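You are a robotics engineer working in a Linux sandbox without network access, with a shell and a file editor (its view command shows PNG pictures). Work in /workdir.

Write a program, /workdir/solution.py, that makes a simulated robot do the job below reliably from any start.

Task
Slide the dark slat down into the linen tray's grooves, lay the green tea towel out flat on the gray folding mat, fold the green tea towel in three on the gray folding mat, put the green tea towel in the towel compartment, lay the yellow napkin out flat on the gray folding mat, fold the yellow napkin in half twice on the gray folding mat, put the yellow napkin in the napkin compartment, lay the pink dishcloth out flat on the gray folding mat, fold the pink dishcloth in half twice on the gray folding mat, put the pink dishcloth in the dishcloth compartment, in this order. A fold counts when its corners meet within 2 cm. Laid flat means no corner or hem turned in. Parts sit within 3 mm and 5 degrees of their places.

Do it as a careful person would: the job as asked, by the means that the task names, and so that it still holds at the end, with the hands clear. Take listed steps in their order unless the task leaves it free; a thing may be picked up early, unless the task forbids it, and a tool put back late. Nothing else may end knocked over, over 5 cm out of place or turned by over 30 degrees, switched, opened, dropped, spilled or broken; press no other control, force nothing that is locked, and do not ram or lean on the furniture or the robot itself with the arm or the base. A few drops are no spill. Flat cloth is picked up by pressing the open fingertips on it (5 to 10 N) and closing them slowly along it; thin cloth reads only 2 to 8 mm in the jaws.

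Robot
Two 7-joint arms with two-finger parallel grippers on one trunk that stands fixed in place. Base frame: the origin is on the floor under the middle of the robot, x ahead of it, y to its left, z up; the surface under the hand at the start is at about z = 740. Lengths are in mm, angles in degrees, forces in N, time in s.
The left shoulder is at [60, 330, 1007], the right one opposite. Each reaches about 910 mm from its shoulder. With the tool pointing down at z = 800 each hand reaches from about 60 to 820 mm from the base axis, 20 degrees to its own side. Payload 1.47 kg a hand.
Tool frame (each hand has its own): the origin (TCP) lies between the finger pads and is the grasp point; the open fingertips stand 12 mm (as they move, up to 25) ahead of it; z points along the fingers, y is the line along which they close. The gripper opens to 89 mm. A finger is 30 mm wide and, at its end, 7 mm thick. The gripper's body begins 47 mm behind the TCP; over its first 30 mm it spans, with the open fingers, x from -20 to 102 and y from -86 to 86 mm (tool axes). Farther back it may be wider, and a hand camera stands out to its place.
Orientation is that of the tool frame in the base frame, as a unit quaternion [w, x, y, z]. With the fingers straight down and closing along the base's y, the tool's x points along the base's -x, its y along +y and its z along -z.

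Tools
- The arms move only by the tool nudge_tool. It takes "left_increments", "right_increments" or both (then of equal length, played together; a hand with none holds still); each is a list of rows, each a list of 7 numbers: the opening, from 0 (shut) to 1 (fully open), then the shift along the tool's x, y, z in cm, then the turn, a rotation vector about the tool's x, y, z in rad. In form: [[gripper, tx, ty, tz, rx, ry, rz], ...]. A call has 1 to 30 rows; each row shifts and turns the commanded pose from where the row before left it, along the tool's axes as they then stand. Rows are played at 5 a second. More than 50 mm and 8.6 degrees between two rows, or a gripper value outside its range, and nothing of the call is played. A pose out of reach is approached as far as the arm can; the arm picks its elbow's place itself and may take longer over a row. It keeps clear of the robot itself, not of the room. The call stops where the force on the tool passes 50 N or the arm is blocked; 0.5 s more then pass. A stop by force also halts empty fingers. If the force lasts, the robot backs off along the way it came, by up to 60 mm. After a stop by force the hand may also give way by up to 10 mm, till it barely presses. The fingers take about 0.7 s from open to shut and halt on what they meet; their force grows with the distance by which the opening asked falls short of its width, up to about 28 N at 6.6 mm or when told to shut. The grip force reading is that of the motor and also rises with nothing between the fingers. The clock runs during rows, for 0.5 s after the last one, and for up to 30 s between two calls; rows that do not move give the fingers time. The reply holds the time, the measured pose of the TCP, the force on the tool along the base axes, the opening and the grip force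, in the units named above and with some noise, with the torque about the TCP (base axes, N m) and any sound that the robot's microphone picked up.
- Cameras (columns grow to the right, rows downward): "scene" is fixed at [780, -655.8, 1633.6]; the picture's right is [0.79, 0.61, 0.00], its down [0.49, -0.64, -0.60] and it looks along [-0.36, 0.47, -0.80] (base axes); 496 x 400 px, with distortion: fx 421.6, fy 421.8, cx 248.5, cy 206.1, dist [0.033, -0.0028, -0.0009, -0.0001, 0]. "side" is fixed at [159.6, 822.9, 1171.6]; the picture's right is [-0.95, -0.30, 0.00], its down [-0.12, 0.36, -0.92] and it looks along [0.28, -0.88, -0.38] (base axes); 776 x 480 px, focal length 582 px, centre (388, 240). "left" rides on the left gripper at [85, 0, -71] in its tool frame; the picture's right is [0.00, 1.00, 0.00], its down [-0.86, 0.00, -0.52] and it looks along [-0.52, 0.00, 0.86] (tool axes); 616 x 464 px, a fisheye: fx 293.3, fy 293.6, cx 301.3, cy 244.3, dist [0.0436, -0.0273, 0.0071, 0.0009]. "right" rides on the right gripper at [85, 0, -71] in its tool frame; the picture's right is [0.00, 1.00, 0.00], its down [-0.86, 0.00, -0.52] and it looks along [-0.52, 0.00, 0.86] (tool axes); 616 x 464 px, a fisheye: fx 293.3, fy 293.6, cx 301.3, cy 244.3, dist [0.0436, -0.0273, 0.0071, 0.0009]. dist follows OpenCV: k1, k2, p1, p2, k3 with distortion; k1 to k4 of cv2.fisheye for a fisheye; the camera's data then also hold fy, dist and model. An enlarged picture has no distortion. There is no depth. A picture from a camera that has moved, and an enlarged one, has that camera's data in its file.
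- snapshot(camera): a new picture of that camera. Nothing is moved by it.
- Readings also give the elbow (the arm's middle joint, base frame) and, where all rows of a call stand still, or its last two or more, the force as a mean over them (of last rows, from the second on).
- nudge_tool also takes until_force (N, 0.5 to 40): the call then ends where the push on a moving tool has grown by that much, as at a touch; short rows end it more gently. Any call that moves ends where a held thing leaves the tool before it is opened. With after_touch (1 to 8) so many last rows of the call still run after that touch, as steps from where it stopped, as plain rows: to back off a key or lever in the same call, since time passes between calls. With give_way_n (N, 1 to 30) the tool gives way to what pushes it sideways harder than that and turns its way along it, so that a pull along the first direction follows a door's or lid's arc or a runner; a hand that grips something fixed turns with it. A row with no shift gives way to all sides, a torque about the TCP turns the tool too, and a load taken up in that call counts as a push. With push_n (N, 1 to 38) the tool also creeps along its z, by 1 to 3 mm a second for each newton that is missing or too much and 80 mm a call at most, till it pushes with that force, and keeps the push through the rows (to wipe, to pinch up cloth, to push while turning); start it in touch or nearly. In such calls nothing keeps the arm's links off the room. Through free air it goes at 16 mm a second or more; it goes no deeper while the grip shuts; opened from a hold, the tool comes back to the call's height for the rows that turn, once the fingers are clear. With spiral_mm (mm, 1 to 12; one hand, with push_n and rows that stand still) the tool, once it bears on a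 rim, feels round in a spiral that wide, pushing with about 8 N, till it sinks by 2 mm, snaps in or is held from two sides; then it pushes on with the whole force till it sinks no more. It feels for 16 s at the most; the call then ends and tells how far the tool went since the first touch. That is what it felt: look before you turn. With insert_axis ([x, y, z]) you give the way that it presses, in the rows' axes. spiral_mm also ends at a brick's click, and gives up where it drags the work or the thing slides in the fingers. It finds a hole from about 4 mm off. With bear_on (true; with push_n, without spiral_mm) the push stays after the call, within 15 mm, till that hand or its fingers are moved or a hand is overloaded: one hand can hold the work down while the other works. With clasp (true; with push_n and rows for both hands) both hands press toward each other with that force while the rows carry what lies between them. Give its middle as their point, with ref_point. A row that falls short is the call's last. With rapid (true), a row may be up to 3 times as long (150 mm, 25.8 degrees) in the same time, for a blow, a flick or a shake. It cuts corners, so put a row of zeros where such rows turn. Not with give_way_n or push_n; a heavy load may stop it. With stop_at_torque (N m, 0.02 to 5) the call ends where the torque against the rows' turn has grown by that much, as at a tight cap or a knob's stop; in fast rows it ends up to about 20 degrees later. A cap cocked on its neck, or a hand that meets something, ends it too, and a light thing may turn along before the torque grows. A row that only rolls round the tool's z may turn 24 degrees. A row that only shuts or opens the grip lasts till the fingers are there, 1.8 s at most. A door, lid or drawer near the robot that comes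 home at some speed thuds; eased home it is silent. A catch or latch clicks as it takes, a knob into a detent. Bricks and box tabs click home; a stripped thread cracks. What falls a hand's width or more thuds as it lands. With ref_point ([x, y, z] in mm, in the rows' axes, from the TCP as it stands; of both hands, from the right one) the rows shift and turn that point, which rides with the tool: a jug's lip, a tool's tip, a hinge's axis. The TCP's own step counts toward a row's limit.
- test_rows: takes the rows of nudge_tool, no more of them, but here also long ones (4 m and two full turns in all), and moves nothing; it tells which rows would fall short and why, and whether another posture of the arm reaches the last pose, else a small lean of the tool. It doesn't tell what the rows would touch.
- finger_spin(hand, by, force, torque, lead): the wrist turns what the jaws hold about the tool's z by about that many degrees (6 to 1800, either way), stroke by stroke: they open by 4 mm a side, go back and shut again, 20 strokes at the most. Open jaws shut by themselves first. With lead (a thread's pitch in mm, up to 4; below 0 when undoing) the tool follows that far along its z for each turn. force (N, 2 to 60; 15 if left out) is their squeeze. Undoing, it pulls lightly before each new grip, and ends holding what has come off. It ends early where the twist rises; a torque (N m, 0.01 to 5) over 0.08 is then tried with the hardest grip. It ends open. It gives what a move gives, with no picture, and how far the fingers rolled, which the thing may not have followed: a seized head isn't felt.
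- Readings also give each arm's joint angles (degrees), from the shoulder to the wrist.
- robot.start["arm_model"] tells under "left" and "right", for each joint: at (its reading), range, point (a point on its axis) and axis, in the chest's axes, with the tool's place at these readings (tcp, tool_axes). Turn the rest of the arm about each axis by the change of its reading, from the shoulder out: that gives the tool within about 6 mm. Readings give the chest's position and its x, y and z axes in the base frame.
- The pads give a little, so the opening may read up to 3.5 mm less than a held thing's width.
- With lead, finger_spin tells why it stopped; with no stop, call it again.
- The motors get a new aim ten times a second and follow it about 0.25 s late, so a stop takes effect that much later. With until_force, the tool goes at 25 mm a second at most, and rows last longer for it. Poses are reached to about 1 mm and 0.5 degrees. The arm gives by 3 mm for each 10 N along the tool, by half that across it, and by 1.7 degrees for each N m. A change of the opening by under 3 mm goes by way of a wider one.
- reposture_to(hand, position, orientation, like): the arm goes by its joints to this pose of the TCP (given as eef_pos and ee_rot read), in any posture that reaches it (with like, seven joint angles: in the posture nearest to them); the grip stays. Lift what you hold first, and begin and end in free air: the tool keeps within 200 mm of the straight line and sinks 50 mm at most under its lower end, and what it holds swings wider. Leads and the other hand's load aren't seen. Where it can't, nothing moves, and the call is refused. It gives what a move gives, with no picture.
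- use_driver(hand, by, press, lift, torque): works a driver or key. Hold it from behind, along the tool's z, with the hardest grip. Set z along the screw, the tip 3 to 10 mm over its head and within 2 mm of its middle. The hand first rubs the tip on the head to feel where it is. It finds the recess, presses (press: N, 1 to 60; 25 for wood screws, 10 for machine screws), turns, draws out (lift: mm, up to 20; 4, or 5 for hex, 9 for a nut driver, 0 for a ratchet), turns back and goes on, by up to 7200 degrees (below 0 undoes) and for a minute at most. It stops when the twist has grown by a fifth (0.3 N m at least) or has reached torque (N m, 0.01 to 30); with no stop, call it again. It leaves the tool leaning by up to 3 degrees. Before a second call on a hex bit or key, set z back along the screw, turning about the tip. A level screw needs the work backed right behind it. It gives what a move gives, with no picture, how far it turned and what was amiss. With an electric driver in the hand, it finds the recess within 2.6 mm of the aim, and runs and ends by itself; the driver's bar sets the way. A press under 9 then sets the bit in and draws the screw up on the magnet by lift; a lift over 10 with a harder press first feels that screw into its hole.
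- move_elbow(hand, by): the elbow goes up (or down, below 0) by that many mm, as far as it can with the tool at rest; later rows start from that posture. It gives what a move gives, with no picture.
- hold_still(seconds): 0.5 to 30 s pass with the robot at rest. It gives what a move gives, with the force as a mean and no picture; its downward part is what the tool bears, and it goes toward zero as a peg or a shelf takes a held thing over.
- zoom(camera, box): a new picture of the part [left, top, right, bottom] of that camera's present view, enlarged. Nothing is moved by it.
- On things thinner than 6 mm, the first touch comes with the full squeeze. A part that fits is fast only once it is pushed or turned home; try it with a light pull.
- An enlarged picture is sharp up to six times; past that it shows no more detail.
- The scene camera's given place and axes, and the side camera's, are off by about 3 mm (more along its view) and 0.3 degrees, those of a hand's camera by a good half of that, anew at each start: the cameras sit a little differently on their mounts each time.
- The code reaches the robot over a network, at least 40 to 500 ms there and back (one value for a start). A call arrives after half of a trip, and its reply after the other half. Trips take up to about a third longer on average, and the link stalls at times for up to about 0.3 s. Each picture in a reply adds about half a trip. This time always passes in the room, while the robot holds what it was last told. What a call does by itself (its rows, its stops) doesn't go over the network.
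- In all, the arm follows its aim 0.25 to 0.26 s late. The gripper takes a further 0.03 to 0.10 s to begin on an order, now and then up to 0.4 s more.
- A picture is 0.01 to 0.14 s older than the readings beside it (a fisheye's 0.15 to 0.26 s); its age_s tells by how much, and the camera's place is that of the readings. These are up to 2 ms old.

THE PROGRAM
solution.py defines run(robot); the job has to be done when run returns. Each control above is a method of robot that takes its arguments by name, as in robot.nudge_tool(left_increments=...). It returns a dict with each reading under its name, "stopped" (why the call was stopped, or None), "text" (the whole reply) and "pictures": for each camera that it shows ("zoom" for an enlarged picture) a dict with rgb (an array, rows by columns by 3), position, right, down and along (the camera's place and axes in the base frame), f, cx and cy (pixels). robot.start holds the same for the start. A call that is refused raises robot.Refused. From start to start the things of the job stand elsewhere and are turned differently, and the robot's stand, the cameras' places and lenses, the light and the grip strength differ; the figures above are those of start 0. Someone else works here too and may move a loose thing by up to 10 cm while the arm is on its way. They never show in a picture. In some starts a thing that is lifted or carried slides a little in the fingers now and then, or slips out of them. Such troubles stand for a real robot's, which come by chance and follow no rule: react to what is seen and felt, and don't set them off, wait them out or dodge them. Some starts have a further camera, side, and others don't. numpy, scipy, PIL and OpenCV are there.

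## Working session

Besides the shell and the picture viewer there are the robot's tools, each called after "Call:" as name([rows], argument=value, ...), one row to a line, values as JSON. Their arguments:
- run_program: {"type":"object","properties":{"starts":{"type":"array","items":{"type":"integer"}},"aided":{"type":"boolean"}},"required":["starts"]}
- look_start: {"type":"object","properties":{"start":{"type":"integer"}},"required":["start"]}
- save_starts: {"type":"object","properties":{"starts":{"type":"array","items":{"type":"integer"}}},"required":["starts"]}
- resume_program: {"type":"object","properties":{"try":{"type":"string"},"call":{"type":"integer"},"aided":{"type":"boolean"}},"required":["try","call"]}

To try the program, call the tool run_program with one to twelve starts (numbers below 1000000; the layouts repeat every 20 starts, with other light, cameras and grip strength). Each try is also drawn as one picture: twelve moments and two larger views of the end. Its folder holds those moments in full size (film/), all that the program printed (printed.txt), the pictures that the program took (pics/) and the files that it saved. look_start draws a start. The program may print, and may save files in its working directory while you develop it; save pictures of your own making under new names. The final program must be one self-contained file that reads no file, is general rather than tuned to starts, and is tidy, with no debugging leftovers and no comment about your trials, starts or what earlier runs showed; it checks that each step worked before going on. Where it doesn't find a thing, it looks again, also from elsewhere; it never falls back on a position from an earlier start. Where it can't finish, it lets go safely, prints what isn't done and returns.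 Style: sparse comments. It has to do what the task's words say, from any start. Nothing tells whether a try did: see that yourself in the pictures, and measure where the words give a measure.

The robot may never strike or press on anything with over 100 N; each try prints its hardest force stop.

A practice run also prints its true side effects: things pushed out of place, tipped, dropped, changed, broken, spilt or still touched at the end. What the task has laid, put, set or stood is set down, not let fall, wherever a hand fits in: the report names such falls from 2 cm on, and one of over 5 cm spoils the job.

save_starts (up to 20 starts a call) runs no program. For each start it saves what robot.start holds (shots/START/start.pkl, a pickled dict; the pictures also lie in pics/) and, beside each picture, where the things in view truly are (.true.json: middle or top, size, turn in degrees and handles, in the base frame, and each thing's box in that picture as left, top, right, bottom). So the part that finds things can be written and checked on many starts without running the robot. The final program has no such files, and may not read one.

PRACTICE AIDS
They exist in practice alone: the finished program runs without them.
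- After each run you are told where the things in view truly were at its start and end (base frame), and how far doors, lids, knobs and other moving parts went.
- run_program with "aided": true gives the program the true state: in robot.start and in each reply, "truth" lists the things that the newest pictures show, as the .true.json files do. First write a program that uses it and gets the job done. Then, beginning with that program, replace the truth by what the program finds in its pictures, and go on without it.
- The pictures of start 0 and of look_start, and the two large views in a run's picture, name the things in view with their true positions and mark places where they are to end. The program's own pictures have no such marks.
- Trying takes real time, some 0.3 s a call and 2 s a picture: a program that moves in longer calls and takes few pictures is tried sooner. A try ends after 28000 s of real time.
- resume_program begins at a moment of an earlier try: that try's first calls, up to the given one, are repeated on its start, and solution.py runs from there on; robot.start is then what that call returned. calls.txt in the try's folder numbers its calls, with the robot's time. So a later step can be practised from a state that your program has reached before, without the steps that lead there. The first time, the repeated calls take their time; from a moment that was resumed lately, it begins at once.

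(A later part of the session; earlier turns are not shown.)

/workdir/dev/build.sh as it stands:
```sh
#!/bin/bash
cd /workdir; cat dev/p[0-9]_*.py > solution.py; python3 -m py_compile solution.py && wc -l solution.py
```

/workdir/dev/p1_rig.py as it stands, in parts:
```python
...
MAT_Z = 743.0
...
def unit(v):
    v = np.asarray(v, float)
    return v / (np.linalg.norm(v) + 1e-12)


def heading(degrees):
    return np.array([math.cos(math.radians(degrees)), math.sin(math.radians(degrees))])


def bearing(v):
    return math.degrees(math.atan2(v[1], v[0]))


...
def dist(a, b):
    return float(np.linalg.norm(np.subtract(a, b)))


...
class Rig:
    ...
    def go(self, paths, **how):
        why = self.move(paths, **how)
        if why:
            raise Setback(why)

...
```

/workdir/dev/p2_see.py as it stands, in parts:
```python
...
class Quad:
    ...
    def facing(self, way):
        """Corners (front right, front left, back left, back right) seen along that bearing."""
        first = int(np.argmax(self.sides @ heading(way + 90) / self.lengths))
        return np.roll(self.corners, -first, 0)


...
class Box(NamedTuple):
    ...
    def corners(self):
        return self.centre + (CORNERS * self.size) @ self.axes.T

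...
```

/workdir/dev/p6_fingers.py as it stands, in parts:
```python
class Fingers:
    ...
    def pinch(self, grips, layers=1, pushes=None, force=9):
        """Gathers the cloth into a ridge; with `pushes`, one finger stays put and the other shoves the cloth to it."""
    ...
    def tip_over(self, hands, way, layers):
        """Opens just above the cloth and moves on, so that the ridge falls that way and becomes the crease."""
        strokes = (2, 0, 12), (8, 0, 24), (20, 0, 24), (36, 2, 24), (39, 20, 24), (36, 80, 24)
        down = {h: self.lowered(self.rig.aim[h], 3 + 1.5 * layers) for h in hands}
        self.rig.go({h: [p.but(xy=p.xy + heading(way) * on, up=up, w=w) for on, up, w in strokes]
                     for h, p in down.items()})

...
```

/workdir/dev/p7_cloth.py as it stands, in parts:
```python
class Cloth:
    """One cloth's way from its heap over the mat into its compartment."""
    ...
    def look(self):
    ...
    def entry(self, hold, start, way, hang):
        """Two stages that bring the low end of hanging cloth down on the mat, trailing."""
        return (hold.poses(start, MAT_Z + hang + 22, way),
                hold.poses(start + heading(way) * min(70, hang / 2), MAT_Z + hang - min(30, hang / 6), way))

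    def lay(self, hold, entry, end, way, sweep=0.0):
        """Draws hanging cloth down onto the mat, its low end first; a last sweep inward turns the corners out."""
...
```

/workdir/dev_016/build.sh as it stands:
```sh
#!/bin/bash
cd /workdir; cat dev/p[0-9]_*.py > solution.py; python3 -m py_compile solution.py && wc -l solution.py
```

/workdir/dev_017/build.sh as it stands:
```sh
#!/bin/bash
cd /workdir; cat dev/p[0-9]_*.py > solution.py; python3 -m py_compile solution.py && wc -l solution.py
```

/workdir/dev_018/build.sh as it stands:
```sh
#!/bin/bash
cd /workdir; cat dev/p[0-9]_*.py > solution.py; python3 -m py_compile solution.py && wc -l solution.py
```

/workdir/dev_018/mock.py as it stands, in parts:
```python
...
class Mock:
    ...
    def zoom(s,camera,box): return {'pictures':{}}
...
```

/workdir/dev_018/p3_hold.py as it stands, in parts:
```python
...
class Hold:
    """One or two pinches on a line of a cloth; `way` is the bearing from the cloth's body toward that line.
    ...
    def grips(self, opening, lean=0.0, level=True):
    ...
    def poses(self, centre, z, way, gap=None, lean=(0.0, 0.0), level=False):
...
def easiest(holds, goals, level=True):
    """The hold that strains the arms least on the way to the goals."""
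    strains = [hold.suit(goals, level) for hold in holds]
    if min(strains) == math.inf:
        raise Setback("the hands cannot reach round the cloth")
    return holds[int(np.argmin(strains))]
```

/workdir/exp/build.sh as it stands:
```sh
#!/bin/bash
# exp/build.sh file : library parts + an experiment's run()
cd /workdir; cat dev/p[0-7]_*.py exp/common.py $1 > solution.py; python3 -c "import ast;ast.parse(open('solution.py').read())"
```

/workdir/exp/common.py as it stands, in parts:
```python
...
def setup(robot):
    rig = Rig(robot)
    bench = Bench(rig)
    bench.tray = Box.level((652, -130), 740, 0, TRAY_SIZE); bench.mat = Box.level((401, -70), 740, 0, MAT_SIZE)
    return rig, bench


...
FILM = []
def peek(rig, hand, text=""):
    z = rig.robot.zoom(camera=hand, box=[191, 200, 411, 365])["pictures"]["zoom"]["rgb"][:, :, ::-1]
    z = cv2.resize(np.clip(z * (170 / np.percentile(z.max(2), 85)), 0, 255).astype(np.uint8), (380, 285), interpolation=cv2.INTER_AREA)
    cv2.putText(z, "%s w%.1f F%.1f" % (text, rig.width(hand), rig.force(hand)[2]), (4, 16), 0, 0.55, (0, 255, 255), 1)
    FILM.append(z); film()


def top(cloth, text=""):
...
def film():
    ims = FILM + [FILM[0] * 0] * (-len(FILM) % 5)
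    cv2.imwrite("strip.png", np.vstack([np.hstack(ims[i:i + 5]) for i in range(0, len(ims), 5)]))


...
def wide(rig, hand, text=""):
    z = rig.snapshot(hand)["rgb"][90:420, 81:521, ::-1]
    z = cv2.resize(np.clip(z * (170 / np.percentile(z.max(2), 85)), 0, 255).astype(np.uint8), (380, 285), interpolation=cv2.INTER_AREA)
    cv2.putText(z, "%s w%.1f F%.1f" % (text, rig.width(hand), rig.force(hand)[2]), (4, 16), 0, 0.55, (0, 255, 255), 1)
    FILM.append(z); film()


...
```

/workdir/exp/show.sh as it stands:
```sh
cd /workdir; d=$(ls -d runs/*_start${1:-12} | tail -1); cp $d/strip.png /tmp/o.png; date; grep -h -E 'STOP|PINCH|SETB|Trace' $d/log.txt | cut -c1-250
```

```bash
cd /workdir; exp/show.sh;  d=$(ls -d runs/*_start12 | tail -1); cut -c1-120 $d/log.txt | head -24
```

```text
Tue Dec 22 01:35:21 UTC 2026
  93.7 n4 r [385, -90, 832, -180, 0, 0, 56] err [1.6, 0.4, 2.2, 0.0] F [0.6, -1.3, 0.0] w 55.7 q [73, -3, -36, 139, -3, 
  95.7 n7 r [385, -90, 741, -180, 0, 0, 56] err [1.3, 0.3, 1.3, -0.1] F [-0.5, -1.1, 3.9] w 55.7 q [70, 13, -32, 142, 14
PRESS [('right', np.float64(3.9))]
  97.4 n6 r [385, -90, 734, -180, 0, 0, 56] err [1.6, 0.8, 7.3, -0.1] F [-4.9, -3.2, 21.6] w 59.3 q [70, 13, -31, 142, 1
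  100.5 n9 r [385, -90, 735, -180, 0, 0, 28] err [4.8, 2.3, 9.9, 0.0] F [-1.6, -2.9, 23.4] w 29.5 q [69, 13, -31, 142, 1
  107.9 n8 r [385, -90, 736, -180, 0, 0, 0] err [4.8, 2.1, 9.9, -0.1] F [-0.3, -3.1, 21.9] w 7.0 q [69, 13, -31, 142, 15
  109.8 n6 r [385, -90, 798, -180, 0, 0, 0] err [1.1, -1.4, 0.4, 0.0] F [0.4, 0.2, -0.2] w 3.0 q [71, 2, -34, 142, 3, 37
  111.5 n4 r [385, -90, 751, -180, 0, 0, 0] err [0.4, -0.3, 0.6, 0.0] F [-1.7, -1.0, 3.7] w 3.0 q [72, 11, -35, 142, 14,
  112.8 n4 r [385, -90, 744, -180, 0, 0, 0] err [0.9, 0.6, 3.6, 0.0] F [-3.7, -2.8, 12.2] w 3.0 q [72, 12, -34, 142, 15,
  120.4 n10 r [385, -90, 822, -180, 0, 0, 60] err [0.4, -0.7, -0.9, 0.3] F [0.0, 0.3, 0.8] w 59.7 q [74, -2, -38, 141, -
  122.0 n2 r [385, 25, 832, -180, 0, 0, 56] err [-1.0, -1.4, 0.0, 0.1] F [0.0, 1.0, 0.4] w 55.5 q [77, 12, -30, 124, 8, 
  124.0 n7 r [385, 25, 741, -180, 0, 0, 56] err [0.8, -0.4, 1.1, 0.1] F [-1.0, -0.8, 3.8] w 56.1 q [75, 24, -27, 126, 20
PRESS [('right', np.float64(3.8))]
  125.3 n4 r [385, 25, 738, -180, 0, 0, 56] err [0.6, 0.3, 4.7, 0.1] F [-3.7, -1.6, 10.6] w 57.3 q [74, 24, -27, 125, 19
  127.9 n9 r [385, 25, 739, -180, 0, 0, 28] err [2.9, 3.0, 6.4, 0.3] F [0.1, 1.8, 9.8] w 28.0 q [74, 24, -27, 125, 19, 3
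  135.3 n8 r [385, 25, 739, -180, 0, 0, 0] err [2.4, 3.5, 6.5, 0.3] F [0.2, 1.2, 11.1] w 6.5 q [74, 24, -27, 125, 20, 34
  137.1 n5 r [385, 25, 798, -180, 0, 0, 0] err [-0.5, -0.8, 0.4, 0.5] F [-0.6, 0.1, 0.5] w 3.8 q [77, 16, -30, 125, 12, 
  138.8 n4 r [385, 25, 751, -180, 0, 0, 0] err [-1.2, -0.9, -0.4, 0.5] F [-0.3, 0.3, 1.5] w 3.8 q [76, 23, -28, 126, 19,
  140.1 n4 r [385, 25, 744, -180, 0, 0, 0] err [-0.7, -0.5, 2.6, 0.5] F [-2.3, -2.2, 8.2] w 3.8 q [75, 23, -28, 126, 19,
  143.6 n10 r [385, 25, 821, -180, 0, 0, 60] err [2.2, -0.7, 0.7, 0.2] F [-0.8, -0.2, 0.0] w 59.7 q [78, 14, -31, 124, 1
```

View /tmp/o.png

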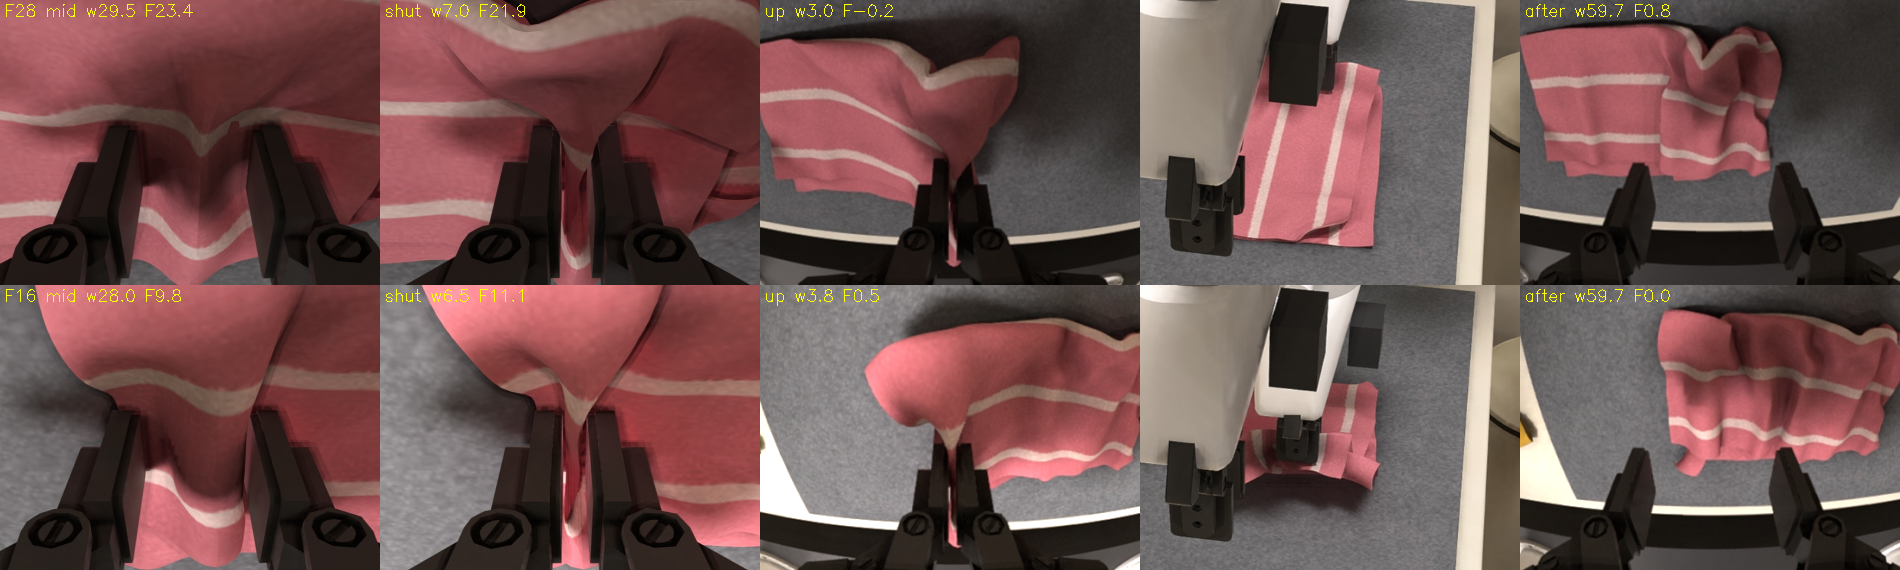

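```bash
cd /workdir; cat >> exp/common.py <<'E'


def scene(rig, xyz, r=50):
    d = np.array(xyz, float) - [780, -655.8, 1633.6]; u, v = 248 + 421 * (d @ [.79, .61, 0]) / (d @ [-.36, .47, -.8]), 206 + 421 * (d @ [.49, -.64, -.6]) / (d @ [-.36, .47, -.8])
    z = rig.robot.zoom(camera="scene", box=[int(u - r), int(v - r * .75), int(u + r), int(v + r * .75)])["pictures"]["zoom"]["rgb"][:, :, ::-1]
    FILM.append(cv2.resize(z, (380, 285), interpolation=cv2.INTER_AREA)); film()


def crease2(self, shape, force, ridge, aside=0.0, way=90):
    rig, hand = self.rig, "right"
    c = shape.quad.facing(way); out = unit(c[0] + c[1] - c[2] - c[3]); length = dist(c[0] + c[1], c[2] + c[3]) / 2
    hold = easiest([Hold({hand: shape.quad.centre + [aside, 0]}, bearing(out))], [(self.mat.xy, way)])
    self.fingers.pinch(hold.grips(ridge), 2, None, force); peek(rig, hand, "shut")
    hang = (length - ridge) / 2
    rig.go(hold.poses(hold.centre, MAT_Z + length / 2, hold.way), rest=1); wide(rig, hand, "up"); scene(rig, [*hold.centre, 810])
    end = self.mat.xy + heading(way) * (hang - length / 4); start = end - heading(way) * (hang + 60)
    self.lay(hold, self.entry(hold, start, way, hang), end, way); peek(rig, hand, "laid")
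    self.fingers.tip_over([hand], way, 4)
E
cat > exp/e7.py <<'E'


def run(robot):
    rig, bench = setup(robot)
    cloth = Cloth(bench, "pink"); cloth.place = bench.mat.xy
    crease2(cloth, cloth.look(), 22, 56)
    shape = top(cloth); print(shape.quad.corners.round())
E
exp/build.sh exp/e7.py
```

```text
(no output)
```

Call:
resume_program(try="018_start12", call=52)

```text
start 12: the program ran to its end; ended at 109 s after 15 calls; force stops 0; side effects: none; picture: runs/030_start12/film.png
truly, at the start (base frame, mm): dark slat middle [479.0, -466.0, 773.0], turned -20.0 degrees; green tea towel middle [374.0, -418.0, 758.0]; gray folding mat top [401.0, -70.0, 743.0], turned -90.0 degrees; towel compartment top [652.0, -314.0, 746.0], turned -90.0 degrees; yellow napkin middle [387.0, 293.0, 759.0]; napkin compartment top [652.0, -53.0, 746.0], turned -90.0 degrees; pink dishcloth middle [541.0, 346.0, 756.0]; dishcloth compartment top [652.0, 131.0, 746.0], turned -90.0 degrees; linen tray middle [652.0, -130.0, 761.0], turned -90.0 degrees; slat stand middle [479.0, -466.0, 751.0], turned -20.0 degrees
truly, at the end (base frame, mm): dark slat middle [479.0, -466.0, 773.0], turned -20.0 degrees; green tea towel middle [374.0, -418.0, 758.0]; gray folding mat top [401.0, -70.0, 743.0], turned -90.0 degrees; towel compartment top [652.0, -314.0, 746.0], turned -90.0 degrees; yellow napkin middle [387.0, 293.0, 759.0]; napkin compartment top [652.0, -53.0, 746.0], turned -90.0 degrees; pink dishcloth middle [399.0, -69.0, 750.0]; dishcloth compartment top [652.0, 131.0, 746.0], turned -90.0 degrees
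 [146. 136. 124. 146.] 16 [397. -69.]
[[ 324. -143.]
 [ 470. -135.]
 [ 459.    0.]
 [ 336.    3.]]
```

```bash
cd /workdir; exp/show.sh; cp /tmp/o.png /tmp/a.png; sed -i 's/, 22, 56)/, 9, 56)/' exp/e7.py; exp/build.sh exp/e7.py
```

```text
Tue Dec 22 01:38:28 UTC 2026
PINCH [('right', 5.3)]
```

Call:
resume_program(try="018_start12", call=52)

```text
start 12: the program ran to its end; ended at 109 s after 15 calls; force stops 0; side effects: none; picture: runs/031_start12/film.png
truly, at the start (base frame, mm): dark slat middle [479.0, -466.0, 773.0], turned -20.0 degrees; green tea towel middle [374.0, -418.0, 758.0]; gray folding mat top [401.0, -70.0, 743.0], turned -90.0 degrees; towel compartment top [652.0, -314.0, 746.0], turned -90.0 degrees; yellow napkin middle [387.0, 293.0, 759.0]; napkin compartment top [652.0, -53.0, 746.0], turned -90.0 degrees; pink dishcloth middle [541.0, 346.0, 756.0]; dishcloth compartment top [652.0, 131.0, 746.0], turned -90.0 degrees; linen tray middle [652.0, -130.0, 761.0], turned -90.0 degrees; slat stand middle [479.0, -466.0, 751.0], turned -20.0 degrees
truly, at the end (base frame, mm): dark slat middle [479.0, -466.0, 773.0], turned -20.0 degrees; green tea towel middle [374.0, -418.0, 758.0]; gray folding mat top [401.0, -70.0, 743.0], turned -90.0 degrees; towel compartment top [652.0, -314.0, 746.0], turned -90.0 degrees; yellow napkin middle [387.0, 293.0, 759.0]; napkin compartment top [652.0, -53.0, 746.0], turned -90.0 degrees; pink dishcloth middle [405.0, -91.0, 753.0]; dishcloth compartment top [652.0, 131.0, 746.0], turned -90.0 degrees
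 [164. 168. 153. 105.] 15 [397. -77.]
[[ 327.   -0.]
 [ 332. -164.]
 [ 499. -141.]
 [ 432.   -3.]]
```

```bash
cd /workdir; exp/show.sh; cat > exp/join.sh <<'E'
python3 -c "
import cv2,sys,numpy as np
cv2.imwrite('/tmp/o.png',np.vstack([cv2.imread('/tmp/%s.png'%n) for n in sys.argv[1:]+['o']]))" "$@"
E
chmod +x exp/join.sh; exp/join.sh a
```

```text
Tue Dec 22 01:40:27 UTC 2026
PINCH [('right', 6.7)]
```

View /tmp/o.png

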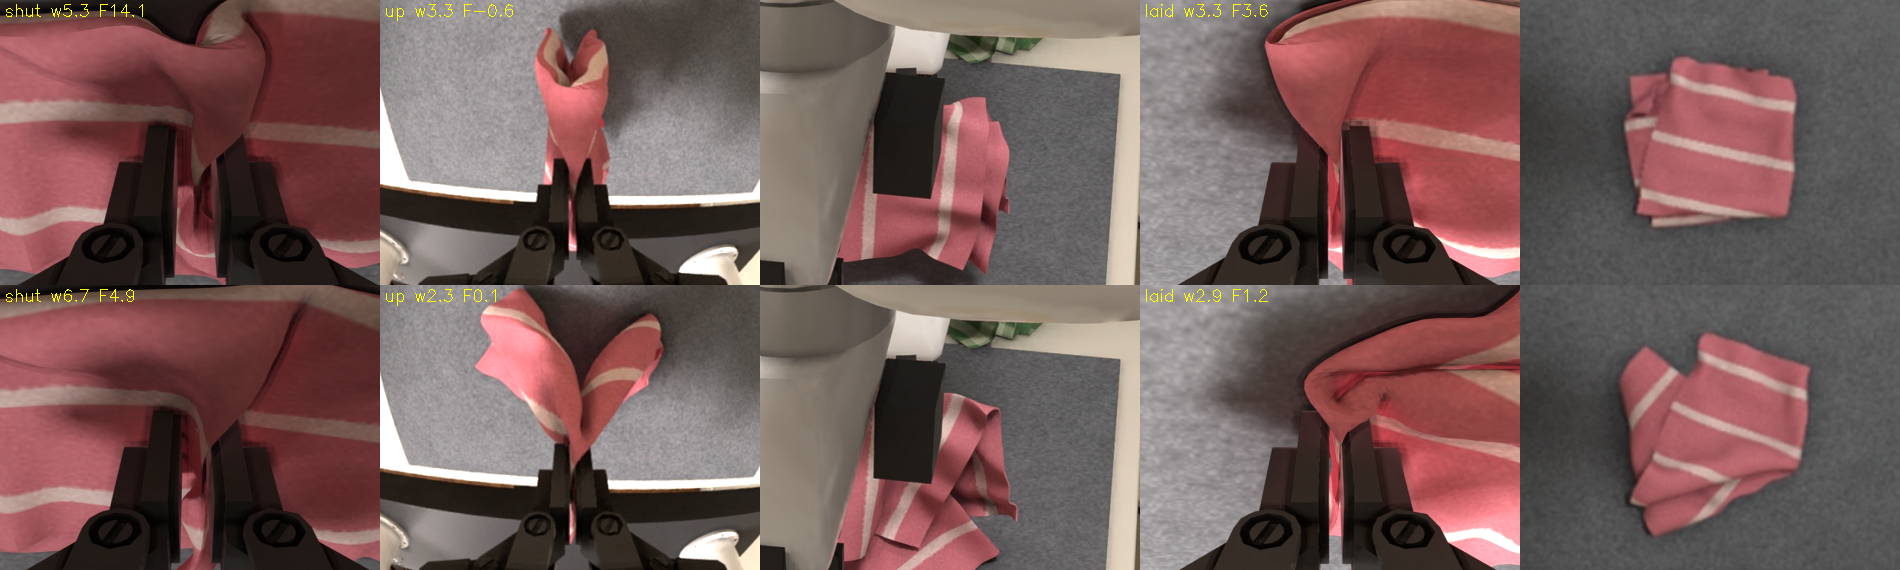

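```bash
cd /workdir; ls; wc -l dev/p*.py; cat dev/p1_rig.py
```

```text
__pycache__
dev
dev_016
dev_017
dev_018
exp
pics
runs
shots
solution.py
start0
  261 dev/p1_rig.py
  299 dev/p2_see.py
  127 dev/p3_hold.py
  143 dev/p4_bench.py
  344 dev/p5_slat.py
   91 dev/p6_fingers.py
  429 dev/p7_cloth.py
   28 dev/p8_run.py
   29 dev/pairs.py
 1751 total
import itertools
import math
from typing import NamedTuple

import cv2
import numpy as np
from scipy import ndimage, optimize
from scipy.spatial.transform import Rotation

HANDS = ("left", "right")
SIDE = {"left": 1, "right": -1}
OTHER = {"left": "right", "right": "left"}
SHOULDER = {"left": np.array([60.0, 330.0, 1007.0]), "right": np.array([60.0, -330.0, 1007.0])}
FULL_OPEN = 89.0
TIP = 24.3  # shut fingertips ahead of the TCP
TABLE_Z = 740.0
MAT_Z = 743.0
TRAY_FLOOR = 746.0
RIM_Z = 782.0
MAT_SIZE = (290.0, 500.0, 3.0)
TRAY_SIZE = (192.0, 714.0, 42.0)
SLAT_SIZE = (174.0, 8.0, 50.0)
WALL = 8.0
CLOTHS = {"green": (416.0, 270.0), "yellow": (260.0, 260.0), "pink": (256.0, 256.0)}


def unit(v):
    v = np.asarray(v, float)
    return v / (np.linalg.norm(v) + 1e-12)


def heading(degrees):
    return np.array([math.cos(math.radians(degrees)), math.sin(math.radians(degrees))])


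def bearing(v):
    return math.degrees(math.atan2(v[1], v[0]))


def perp(v):
    return np.array([-v[1], v[0]])


def dist(a, b):
    return float(np.linalg.norm(np.subtract(a, b)))


def wrap(degrees, period=360.0):
    return (degrees + period / 2) % period - period / 2


def tip_lead(width):
    """How much farther the fingertips stand out at this opening than when shut."""
    return math.sqrt(55.0 ** 2 - (width / 2 - 9.0) ** 2) - 54.26


class Pose(NamedTuple):
    """Place of the shut fingertips, turn about the vertical, lean of the fingers, opening."""
    x: float
    y: float
    z: float
    yaw: float
    lx: float = 0.0
    ly: float = 0.0
    w: float = 0.0

    @property
    def xy(self):
        return np.array([self.x, self.y])

    @property
    def lean(self):
        return np.array([self.lx, self.ly])

    def but(self, xy=None, lean=None, up=0.0, **fields):
        if xy is not None:
            fields.update(x=xy[0], y=xy[1])
        if lean is not None:
            fields.update(lx=lean[0], ly=lean[1])
        fields["z"] = fields.get("z", self.z) + up
        return self._replace(**fields)

    def frame(self):
        c, s = heading(self.yaw)
        axes = cv2.Rodrigues(np.radians([self.ly, -self.lx, 0.0]))[0] @ [[-c, -s, 0], [-s, c, 0], [0, 0, -1]]
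        return np.array(self[:3]) - TIP * axes[:, 2], axes


def pose_of(tcp, axes, width, near_yaw):
    z = axes[:, 2]
    lean = unit(z[:2]) * math.degrees(math.acos(np.clip(-z[2], -1, 1)))
    upright = Rotation.from_rotvec([-lean[1], lean[0], 0.0], degrees=True).as_matrix() @ axes
    yaw = near_yaw + wrap(bearing(-upright[:, 0]) - near_yaw)
    return Pose(*(tcp + TIP * z), yaw, *lean, width)


def stretch_of(hand, pose):
    """Distance from the shoulder to the wrist at this pose."""
    tcp, axes = pose.frame()
    z = axes[:, 2]
    flange = tcp - 247.0 * z - SHOULDER[hand]
    along = flange @ z
    return math.hypot(along, np.linalg.norm(flange - along * z) - 76.0)


def reaching(hand, pose, axis=None):
    """The pose, leaning (only along axis, if given) so that the arm is neither overstretched nor doubled up."""
    away = unit(pose.xy - SHOULDER[hand][:2])
    if axis is not None:
        away = axis * np.sign(axis @ away)
    for _ in range(24):
        stretch = stretch_of(hand, pose)
        if stretch > 632:
            pose = pose.but(lean=pose.lean + 2 * away)
        elif stretch < 238 and pose.lean @ away > -23:
            pose = pose.but(lean=pose.lean - 2 * away)
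        else:
            break
    return pose


def wrist_turn(hand, xy, yaw):
    """Roughly how far the last joint is from its middle, with the fingers pointing down."""
    return yaw - SIDE[hand] * 180.0 - bearing(np.subtract(xy, SHOULDER[hand][:2]))


class Setback(Exception):
    """A step went wrong in a way that a new look and a new try may mend."""


class Rig:
    """Moves the hands through waypoints and keeps their commanded poses."""

    def __init__(self, robot):
        self.robot = robot
        self.last = robot.start
        self.aim = {}
        for h in HANDS:
            yaw = SIDE[h] * self.last[h + "_joint angles"][6] - wrist_turn(h, self.last[h + "_eef_pos"][:2], 0.0)
            self.aim[h] = Pose(0, 0, 0, yaw, w=self.width(h))
            self.aim[h] = self.measured(h)

    def width(self, hand):
        return self.last[hand + "_width"]

    def force(self, hand):
        return np.array(self.last.get(hand + "_mean force", self.last[hand + "_force"]), float)

    def measured(self, hand):
        w, x, y, z = self.last[hand + "_ee_rot"]
        return pose_of(np.array(self.last[hand + "_eef_pos"], float),
                       Rotation.from_quat([x, y, z, w]).as_matrix(), self.aim[hand].w, self.aim[hand].yaw)

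    def plan(self, paths, step, turn, least):
        """Cuts the waypoints into poses, one a row, in step for both hands."""
        chain = {h: [self.aim[h]] for h in paths}
        for i in range(max(map(len, paths.values()))):
            ends = {h: (np.array(chain[h][-1], float), np.array(p[min(i, len(p) - 1)], float))
                    for h, p in paths.items()}
            pace = step[i] if isinstance(step, (list, tuple)) else step
            count = least
            for a, b in ends.values():
                swing = abs(b[3] - a[3]) + dist(a[4:6], b[4:6])
                shift = dist(a[:3], b[:3]) + TIP * math.radians(dist(a[4:6], b[4:6]))
                count = max(count, math.ceil(shift / pace), math.ceil(swing / turn))
            for h, (a, b) in ends.items():
                chain[h] += [Pose(*(a + (b - a) * k / count)) for k in range(1, count + 1)]
        return chain

    @staticmethod
    def rows(chain):
        frames = [p.frame() for p in chain]
        return [[float(np.clip(p.w / FULL_OPEN, 0, 1)), *(r0.T @ (p1 - p0) / 10).tolist(),
                 *Rotation.from_matrix(r0.T @ r1).as_rotvec().tolist()]
                for p, (p0, r0), (p1, r1) in zip(chain[1:], frames, frames[1:])]

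    def move(self, paths, step=45.0, turn=8.0, least=1, rest=0, **options):
        """Plays waypoints (a pose or a list for each hand); gives the reason if it ended early."""
        paths = {h: [reaching(h, q) for q in ([p] if isinstance(p, Pose) else p)] for h, p in paths.items()}
        chain = {h: c + c[-1:] * rest for h, c in self.plan(paths, step, turn, least).items()}
        for first in range(0, len(next(iter(chain.values()))) - 1, 30):
            part = {h: c[first:first + 31] for h, c in chain.items()}
            self.last = self.robot.nudge_tool(**{h + "_increments": self.rows(c) for h, c in part.items()}, **options)
            why = self.last["stopped"]
            self.aim.update({h: c[-1] for h, c in part.items()})
            if not why and self.astray(part):
                self.trace(part, "astray")  # DEV
                self.last = self.robot.hold_still(seconds=0.6)
                if self.astray(part):
                    self.trace(part, "astray")  # DEV
                    self.aim.update({h: self.measured(h) for h in part if np.linalg.norm(self.force(h)) < 6})
                    return "a hand could not get to its place"
            self.trace(part, why)  # DEV
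            if why:
                for h, c in part.items():
                    self.aim[h] = self.on_path(h, c) if "row's line" in why else self.measured(h)
                return why
        return None

    def on_path(self, hand, chain):
        steps = np.linspace(np.array(chain[:-1], float), np.array(chain[1:], float), 30).reshape(-1, 7)
        return Pose(*steps[np.argmin(np.linalg.norm(steps[:, :3] - self.measured(hand)[:3], axis=1))])

    def astray(self, hands):
        return any(dist(self.measured(h)[:3], self.aim[h][:3]) > 14
                   or abs(self.measured(h).yaw - self.aim[h].yaw) > 6 for h in hands)

    def tidy_arm(self, hand):
        """Brings an elbow that has swung far round back to the top."""
        if abs(self.last[hand + "_joint angles"][2]) < 95:
            return
        p = self.aim[hand]
        tcp, axes = p.frame()
        x, y, z, w = Rotation.from_matrix(axes).as_quat()
        like = [-SIDE[hand] * bearing(p.xy - SHOULDER[hand][:2]), -20, 0, 130, 0, 70,
                SIDE[hand] * wrist_turn(hand, p.xy, p.yaw)]
        try:
            self.last = self.robot.reposture_to(hand=hand, position=tcp.tolist(), orientation=[w, x, y, z], like=like)
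        except self.robot.Refused as e:
            log("REFUSED", e)  # DEV
            return
        self.trace({hand: [p]}, "reposture")  # DEV
        if self.astray([hand]):
            self.aim[hand] = self.measured(hand)

    def go(self, paths, **how):
        why = self.move(paths, **how)
        if why:
            raise Setback(why)

    def reach(self, hand, pose, step):
        """An exact move through free air: what the arm falls short is made up."""
        for _ in range(3):
            self.go({hand: pose}, step=step, rest=1)
            self.aim[hand] = pose.but(**dict(zip("xyz", self.measured(hand))))
            if dist(self.aim[hand][:3], pose[:3]) < 0.9:
                break

    def travel(self, paths, rest=0):
        """A quick move of empty hands through free air."""
        self.go(paths, step=70.0, turn=20.0, rest=rest, rapid=True)
        for h in paths if rest else ():
            aim, seen = np.array(self.aim[h]), np.array(self.measured(h))
            if dist(aim[:3], seen[:3]) > 2.5 or dist(aim[3:6], seen[3:6]) > 0.7:
                self.aim[h] = Pose(*(aim + 0.8 * (seen - aim)))

    def snapshot(self, camera):
        return self.robot.snapshot(camera=camera)["pictures"][camera]

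    def trace(self, part, why):  # DEV
        r = self.last  # DEV
        out = []  # DEV
        for h, c in part.items():  # DEV
            m = self.measured(h)  # DEV
            out.append("%s %s err %s F %s w %.1f q %s" % (h[0], np.round(c[-1]).astype(int).tolist(), np.round(np.subtract(m[:4], c[-1][:4]), 1).tolist(), self.force(h).round(1).tolist(), self.width(h), np.round(r[h + "_joint angles"]).astype(int).tolist()))  # DEV
        log("  %.1f n%d" % (r["time_s"], len(c) - 1), " | ".join(out), (why or "") and "STOP " + why + " // " + " / ".join(l for l in r["text"].split("\n") if not l.startswith(("left_", "right_", "chest", "time"))))  # DEV


def log(*a):  # DEV
    LOG.write(" ".join(str(x) for x in a) + "\n"); LOG.flush()  # DEV
LOG = open("log.txt", "w")  # DEV
```

```bash
cd /workdir; cat dev/p6_fingers.py; cat dev/p8_run.py; cat dev/p4_bench.py
```

```text
class Fingers:
    """Ways to take hold of cloth on the bench and to let go of it."""

    def __init__(self, bench):
        self.bench, self.rig = bench, bench.rig

    def lowered(self, pose, cloth):
        return pose.but(z=self.bench.floor(pose.xy) + tip_lead(pose.w) + sag(pose) + cloth)

    def press(self, low, force, hover=True):
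        """Sets the fingertips down; gives the poses at which they press with that force."""
        rig = self.rig
        if hover:
            for h in set(HANDS) - set(low):
                if dist(rig.aim[h][:3], self.bench.parked(h)[:3]) > 130:
                    rig.travel({h: self.bench.parked(h)})
            rig.travel({h: p.but(up=90) for h, p in low.items()})
        rig.go({h: [p.but(up=12), p.but(up=-0.5)] for h, p in low.items()}, step=[45, 6], rest=2)
        for _ in range(4):
            light = [h for h in low if rig.force(h)[2] < 2]
            if not light:
                break
            rig.go({h: rig.aim[h].but(up=-2 * (h in light)) for h in low}, rest=2)
        log("PRESS", [(h, round(rig.force(h)[2], 1)) for h in low])  # DEV
        return {h: rig.aim[h].but(up=0.3 * (rig.force(h)[2] - force)) for h in low}

    def pinch(self, grips, layers=1, pushes=None, force=9):
        """Gathers the cloth into a ridge; with `pushes`, one finger stays put and the other shoves the cloth to it."""
        rig = self.rig
        steps = max(4, math.ceil(max(p.w for p in grips.values()) / 10))
        low = {h: self.lowered(p, (layers + 1) / 2) for h, p in self.bench.off_tray(grips).items()}

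        def closing(h, p, k):
            shut, last = min(k / steps, 1), k > steps
            shift = pushes[h] * (p.w / 2 * shut + 1.2 * last) if pushes else heading(p.yaw) * 1.5 * (k % 2)
            return p.but(xy=p.xy + shift, w=p.w * (1 - (k - 1) / steps),
                         up=tip_lead(p.w * (1 - shut)) - tip_lead(p.w) + 0.8 * last)

        for attempt in range(2):
            down = self.press(low, force, hover=not attempt)
            rig.go({h: [closing(h, p, k) for k in range(1, steps + 2)] for h, p in down.items()}, rest=1)
            log("PINCH", [(h, rig.width(h)) for h in low])  # DEV
            low = {h: p.but(w=p.w + 10, xy=p.xy + (pushes[h] * 12 if pushes else 0))
                   for h, p in low.items() if rig.width(h) < 0.7}
            if not low:
                return
            low = self.bench.off_tray(low)
            rig.go({h: [rig.aim[h].but(up=12), p.but(up=12)] for h, p in low.items()}, rest=1)
        raise Setback("the fingers closed on nothing")

    def check(self, hands):
        if min(self.rig.width(h) for h in hands) < 0.6:
            raise Setback("the cloth slipped out")

    def smooth_open(self, strokes, opening, layers=1):
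        """Presses the ridge down and opens; with a stroke of length 1, one finger stays put and the other wipes."""
        rig = self.rig
        down = {h: self.lowered(rig.aim[h], layers - 1) for h in strokes}
        rig.go(down, step=5, rest=2)
        paths, steps = {}, max(5, math.ceil(opening / 10))
        for h, p in down.items():
            spare = layers - 1 + 0.3 * (rig.force(h)[2] - 6)
            path = [self.lowered(p.but(xy=p.xy + strokes[h] * w / 2, w=w), spare)
                    for w in np.linspace(0, opening, steps + 1)]
            end = path[-1].but(xy=path[-1].xy + strokes[h] * 1.5)
            paths[h] = [q.but(w=before.w) for before, q in zip(path, path[1:])] + [end, end.but(up=15), end.but(up=80)]
        rig.go(paths)

    def tip_over(self, hands, way, layers):
        """Opens just above the cloth and moves on, so that the ridge falls that way and becomes the crease."""
        strokes = (2, 0, 12), (8, 0, 24), (20, 0, 24), (36, 2, 24), (39, 20, 24), (36, 80, 24)
        down = {h: self.lowered(self.rig.aim[h], 3 + 1.5 * layers) for h in hands}
        self.rig.go({h: [p.but(xy=p.xy + heading(way) * on, up=up, w=w) for on, up, w in strokes]
                     for h, p in down.items()})

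    def roll_out(self, hand, opening, stroke):
        """Opens the leaning fingers and sweeps the lower one over the ridge, which rolls out to the edge."""
        p = self.rig.aim[hand]
        ahead, (level, rise) = unit(p.lean), heading(np.linalg.norm(p.lean)) * opening / 2
        p = p.but(xy=p.xy + ahead * level, up=rise, w=opening)
        self.rig.go({hand: p}, least=2, rest=1)
        p = p.but(xy=p.xy + ahead * stroke, up=1)
        self.rig.go({hand: [p, p.but(up=70)]}, step=[10, 35])

    def rub(self, hand, grip, shifts):
        """Draws the cloth along under the pressing fingertips."""
        down = self.press(self.bench.off_tray({hand: self.lowered(grip, 2.0)}), 7)[hand]
        path = [self.bench.off_tray({hand: down.but(xy=down.xy + shift)})[hand] for shift in shifts]
        self.rig.go({hand: [down, *path, path[-1].but(up=12), path[-1].but(up=80)]}, step=[9] * (len(path) + 2) + [45])


NAMES = {"green": "green tea towel", "yellow": "yellow napkin", "pink": "pink dishcloth"}
SAVED, VAR, DEV_LIMIT = [], {}, 430  # DEV


def run(robot):
    rng = np.random.default_rng(int(abs(robot.start["left_eef_pos"][0] * 10 + robot.start["pictures"]["left"]["position"][1] * 100)))  # DEV
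    pick = lambda *a: a[rng.integers(len(a))]  # DEV
    VAR.update(cloth=pick(*CLOTHS), stroke=pick(12, 38)); log("VAR", VAR)  # DEV
    rig = Rig(robot)
    bench = Bench(rig)
    jobs = [("sliding the slat into the grooves", Slat(bench).install)]
    jobs += [("folding and putting away the " + NAMES[name], lambda name=name: Cloth(bench, name).put_away())
             for name in CLOTHS]
    jobs = {"green": jobs[1:], "yellow": jobs[2:], "pink": jobs[:1:-1]}[VAR["cloth"]]  # DEV
    try:
        bench.survey()
        while jobs and jobs[0][1]():
            print(round(rig.last["time_s"]), "done", jobs[0][0][-12:])  # DEV
            jobs.pop(0)
    except (Setback, robot.Refused) as e:
        print("Stopped:", e)
    rig.move({h: [p.but(w=max(p.w, 40), up=2), p.but(w=max(p.w, 40), z=max(p.z, 900)), bench.parked(h).but(w=FULL_OPEN)]
              for h, p in rig.aim.items()})
    jobs = jobs[:1]  # DEV
    for what, _ in jobs:
        print("Not done:", what)


def rectangle(points, foot, size):
    """A level block over a patch of points, with its long side along its y and its x away from the robot."""
    centre, sides, angle = cv2.minAreaRect(points.astype(np.float32))
    return Box.level(centre, foot, wrap(angle + 90 * (sides[0] > sides[1]), 180), size)


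class Bench:
    """What the hand cameras have shown of the mat, the tray and the loose things."""
    GROOVE, DIVIDER = 169.0, -15.0  # along the tray from its middle, toward the end with the slat

    def __init__(self, rig):
        self.rig, self.white = rig, {}
        self.mat = self.tray = None
        self.slat_end, self.napkin_inner = 1, True
        self.plans = []

    def view(self, hand):
        picture = self.rig.snapshot(hand)
        if hand not in self.white:
            self.white[hand] = white_of(picture)
        return picture, clear_part(picture, self.rig.aim[hand].w), self.white[hand]

    @staticmethod
    def above(hand, xy, z=1040.0):
        """The pose that puts the hand's camera over a place."""
        return reaching(hand, Pose(xy[0] - 70, xy[1], z, SIDE[hand] * 180, 12, 0, FULL_OPEN))

    def parked(self, hand, out=0.0):
        return Pose(400, SIDE[hand] * (330 + out) - 40, 980, SIDE[hand] * 180, w=self.rig.aim[hand].w)

    def withdraw(self):
        """Opens the hands and takes them up, apart and to their sides, one at a time."""
        rig = self.rig
        rig.move({h: p.but(w=max(p.w, 40), up=3) for h, p in rig.aim.items()}, rest=1)
        for h in sorted(HANDS, key=lambda h: -rig.aim[h].x):
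            p, gap = rig.aim[h], rig.aim[h].xy - rig.aim[OTHER[h]].xy
            p = p.but(z=max(p.z, 850))
            rig.move({h: [p, p.but(xy=p.xy + unit(gap) * np.clip(280 - np.linalg.norm(gap), 0, 70), z=max(p.z, 900))]})
        for h in sorted(HANDS, key=lambda h: SIDE[h] * rig.aim[h].y + rig.aim[h].x / 2):
            rig.move({h: self.parked(h)})

    def overview(self, attempt=0):
        """Looks at the whole bench with both hands, from other places at each attempt."""
        x, y = ((590, 190), (520, 300), (640, 150))[attempt % 3]
        self.rig.travel({h: self.above(h, (x, SIDE[h] * y - 70)) for h in HANDS}, rest=1)
        views = [self.view(h) for h in HANDS]
        for h in HANDS:
            self.rig.tidy_arm(h)
        self.plans = [Plan(view, (550, -50), (620, 1200), 762, 2.0) for view in views]
        return views

    def survey(self):
        for attempt in range(3):
            views = self.overview(attempt)
            self.tray, self.mat = self.locate("tray", TRAY_SIZE), self.locate("mat", MAT_SIZE)
            if self.tray and self.mat:
                break
        else:
            raise Setback("the tray or the mat is not in sight")
        nearest = lambda at: min(views, key=lambda view: dist(view[0]["position"], at))
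        ends = {end: self.tray.at(y=end * self.GROOVE) for end in (1, -1)}
        self.slat_end = max(ends, key=lambda end: self.ribs(nearest(ends[end]), self.tray, end)[1])
        inner, outer = (self.lettering(nearest(box.centre), box) for box in self.compartments()[1:])
        self.napkin_inner = inner > outer
        log("SURVEY", self.tray.xy.round(1), round(self.tray.yaw, 1), self.mat.xy.round(1), round(self.mat.yaw, 1), self.slat_end, round(inner, 1), round(outer, 1))  # DEV

    def locate(self, name, size):
        patches = [patch for plan in self.plans for patch in plan.patches(name, 0.15 * size[0] * size[1])[:1]]
        for points in [np.vstack(patches), *patches] if patches else ():
            box, match = rectangle(points, TABLE_Z, size).fitted(self.plans, name, (8, 8, 0, 0, 0, 2), 3)
            if match > 0.8:
                return box
        return None

    def recheck_tray(self, view):
        """Follows the tray if the view shows that it was moved."""
        plan = Plan(view, self.tray.centre, (420, 940), 762, 2.0)
        tray, match = self.tray.fitted([plan], "tray", (8, 8, 0, 0, 0, 1))
        log("TRAY", (tray.xy - self.tray.xy).round(1), round(tray.yaw, 1), round(match, 2))  # DEV
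        if match > 0.85 and np.abs(tray.corners() - self.tray.corners()).max() > 9:
            self.tray = tray

    def ribs(self, view, tray, end):
        """How far along the tray the groove in its far wall is, by the bright tops of its ribs, and how clearly."""
        wall = TRAY_SIZE[0] / 2 - WALL
        plan = Plan(view, tray.at(wall, end * self.GROOVE), (80, 80), RIM_Z, 0.5)
        along = end * self.GROOVE + np.arange(-28, 28.1, 0.25)
        offset = np.abs(np.arange(-15, 15.1, 0.25))
        tops, sides = np.abs(offset - 8.3) < 1.9, (offset < 4.2) | (offset > 12.4)
        best = 0.0, end * self.GROOVE
        for inset in np.arange(0.5, 6, 0.5):
            strip = [[tray.at(wall - inset - k, y)[:2] for y in along] for k in (-1.5, 0, 1.5)]
            profile = np.log(plan.sample(plan.light, strip).mean(0) + 4)
            answer = np.convolve(profile, tops / tops.sum() - sides / sides.sum(), "valid")
            best = max(best, (answer.max(), along[60 + answer.argmax()]))
        return best[::-1]

    @staticmethod
    def lettering(view, box):
        """The height of the label in a compartment; the shorter word has the taller letters."""
        plan = Plan(view, box.centre, (240, 240), TRAY_FLOOR)
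        cells = [[box.at(x, y)[:2] for y in range(-55, 56)] for x in range(-55, 56)]
        strokes = np.abs(np.diff(np.log(plan.sample(plan.light, cells) + 4), axis=1)).mean(1)
        strokes = np.maximum(strokes - np.median(strokes), 0)
        return strokes[strokes > 0.25 * strokes.max()].sum() / (strokes.max() + 1e-9)

    def compartments(self):
        """The long compartment, then the small ones from the inner to the outer."""
        end = TRAY_SIZE[1] / 2 - WALL / 2
        walls = self.slat_end * np.array([-end, self.DIVIDER, self.GROOVE, end])
        return [Box.level(self.tray.at(y=(a + b) / 2)[:2], TRAY_FLOOR, self.tray.yaw,
                          (TRAY_SIZE[0] - 2 * WALL, abs(b - a) - WALL, RIM_Z - TRAY_FLOOR))
                for a, b in zip(walls, walls[1:])]

    def compartment(self, name):
        return self.compartments()[0 if name == "green" else 1 if (name == "yellow") == self.napkin_inner else 2]

    def floor(self, xy):
        if self.tray.covers(xy, -WALL):
            return TRAY_FLOOR
        return MAT_Z if self.mat.covers(xy, 10) else TABLE_Z

    def in_wall(self, pose):
        """Whether the fingers at this pose would stand in a wall of the tray."""
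        tcp, axes = pose.frame()
        points = tcp + np.array([(x, side * (pose.w / 2 + 8 + 0.45 * back), TIP - back) for x in (-15, 0, 15)
                                 for side in np.linspace(-1, 1, 13) for back in (0, 18, 36)]) @ axes.T
        inside = np.any([box.covers(points[:, :2], -3) for box in self.compartments()], axis=0)
        return bool((self.tray.covers(points[:, :2], 3) & ~inside & (points[:, 2] < RIM_Z + 2)).any())

    def overlap(self, pose):
        """How far the lowered fingers of a hand that is outside the tray reach over its near wall."""
        x, y = self.tray.local(pose.xy)
        if abs(y) > TRAY_SIZE[1] / 2 + 25 or self.tray.covers(pose.xy, -WALL):
            return -1.0
        ridge = np.abs(heading(pose.yaw - self.tray.yaw))
        behind = -40 * np.tan(np.radians(pose.lean)) @ heading(self.tray.yaw)
        return x + max(behind, 0) + ridge @ [15, pose.w / 2 + 25] + TRAY_SIZE[0] / 2 + 5

    def off_tray(self, poses):
        return {h: p.but(xy=p.xy - heading(self.tray.yaw) * max(self.overlap(p), 0)) for h, p in poses.items()}
```

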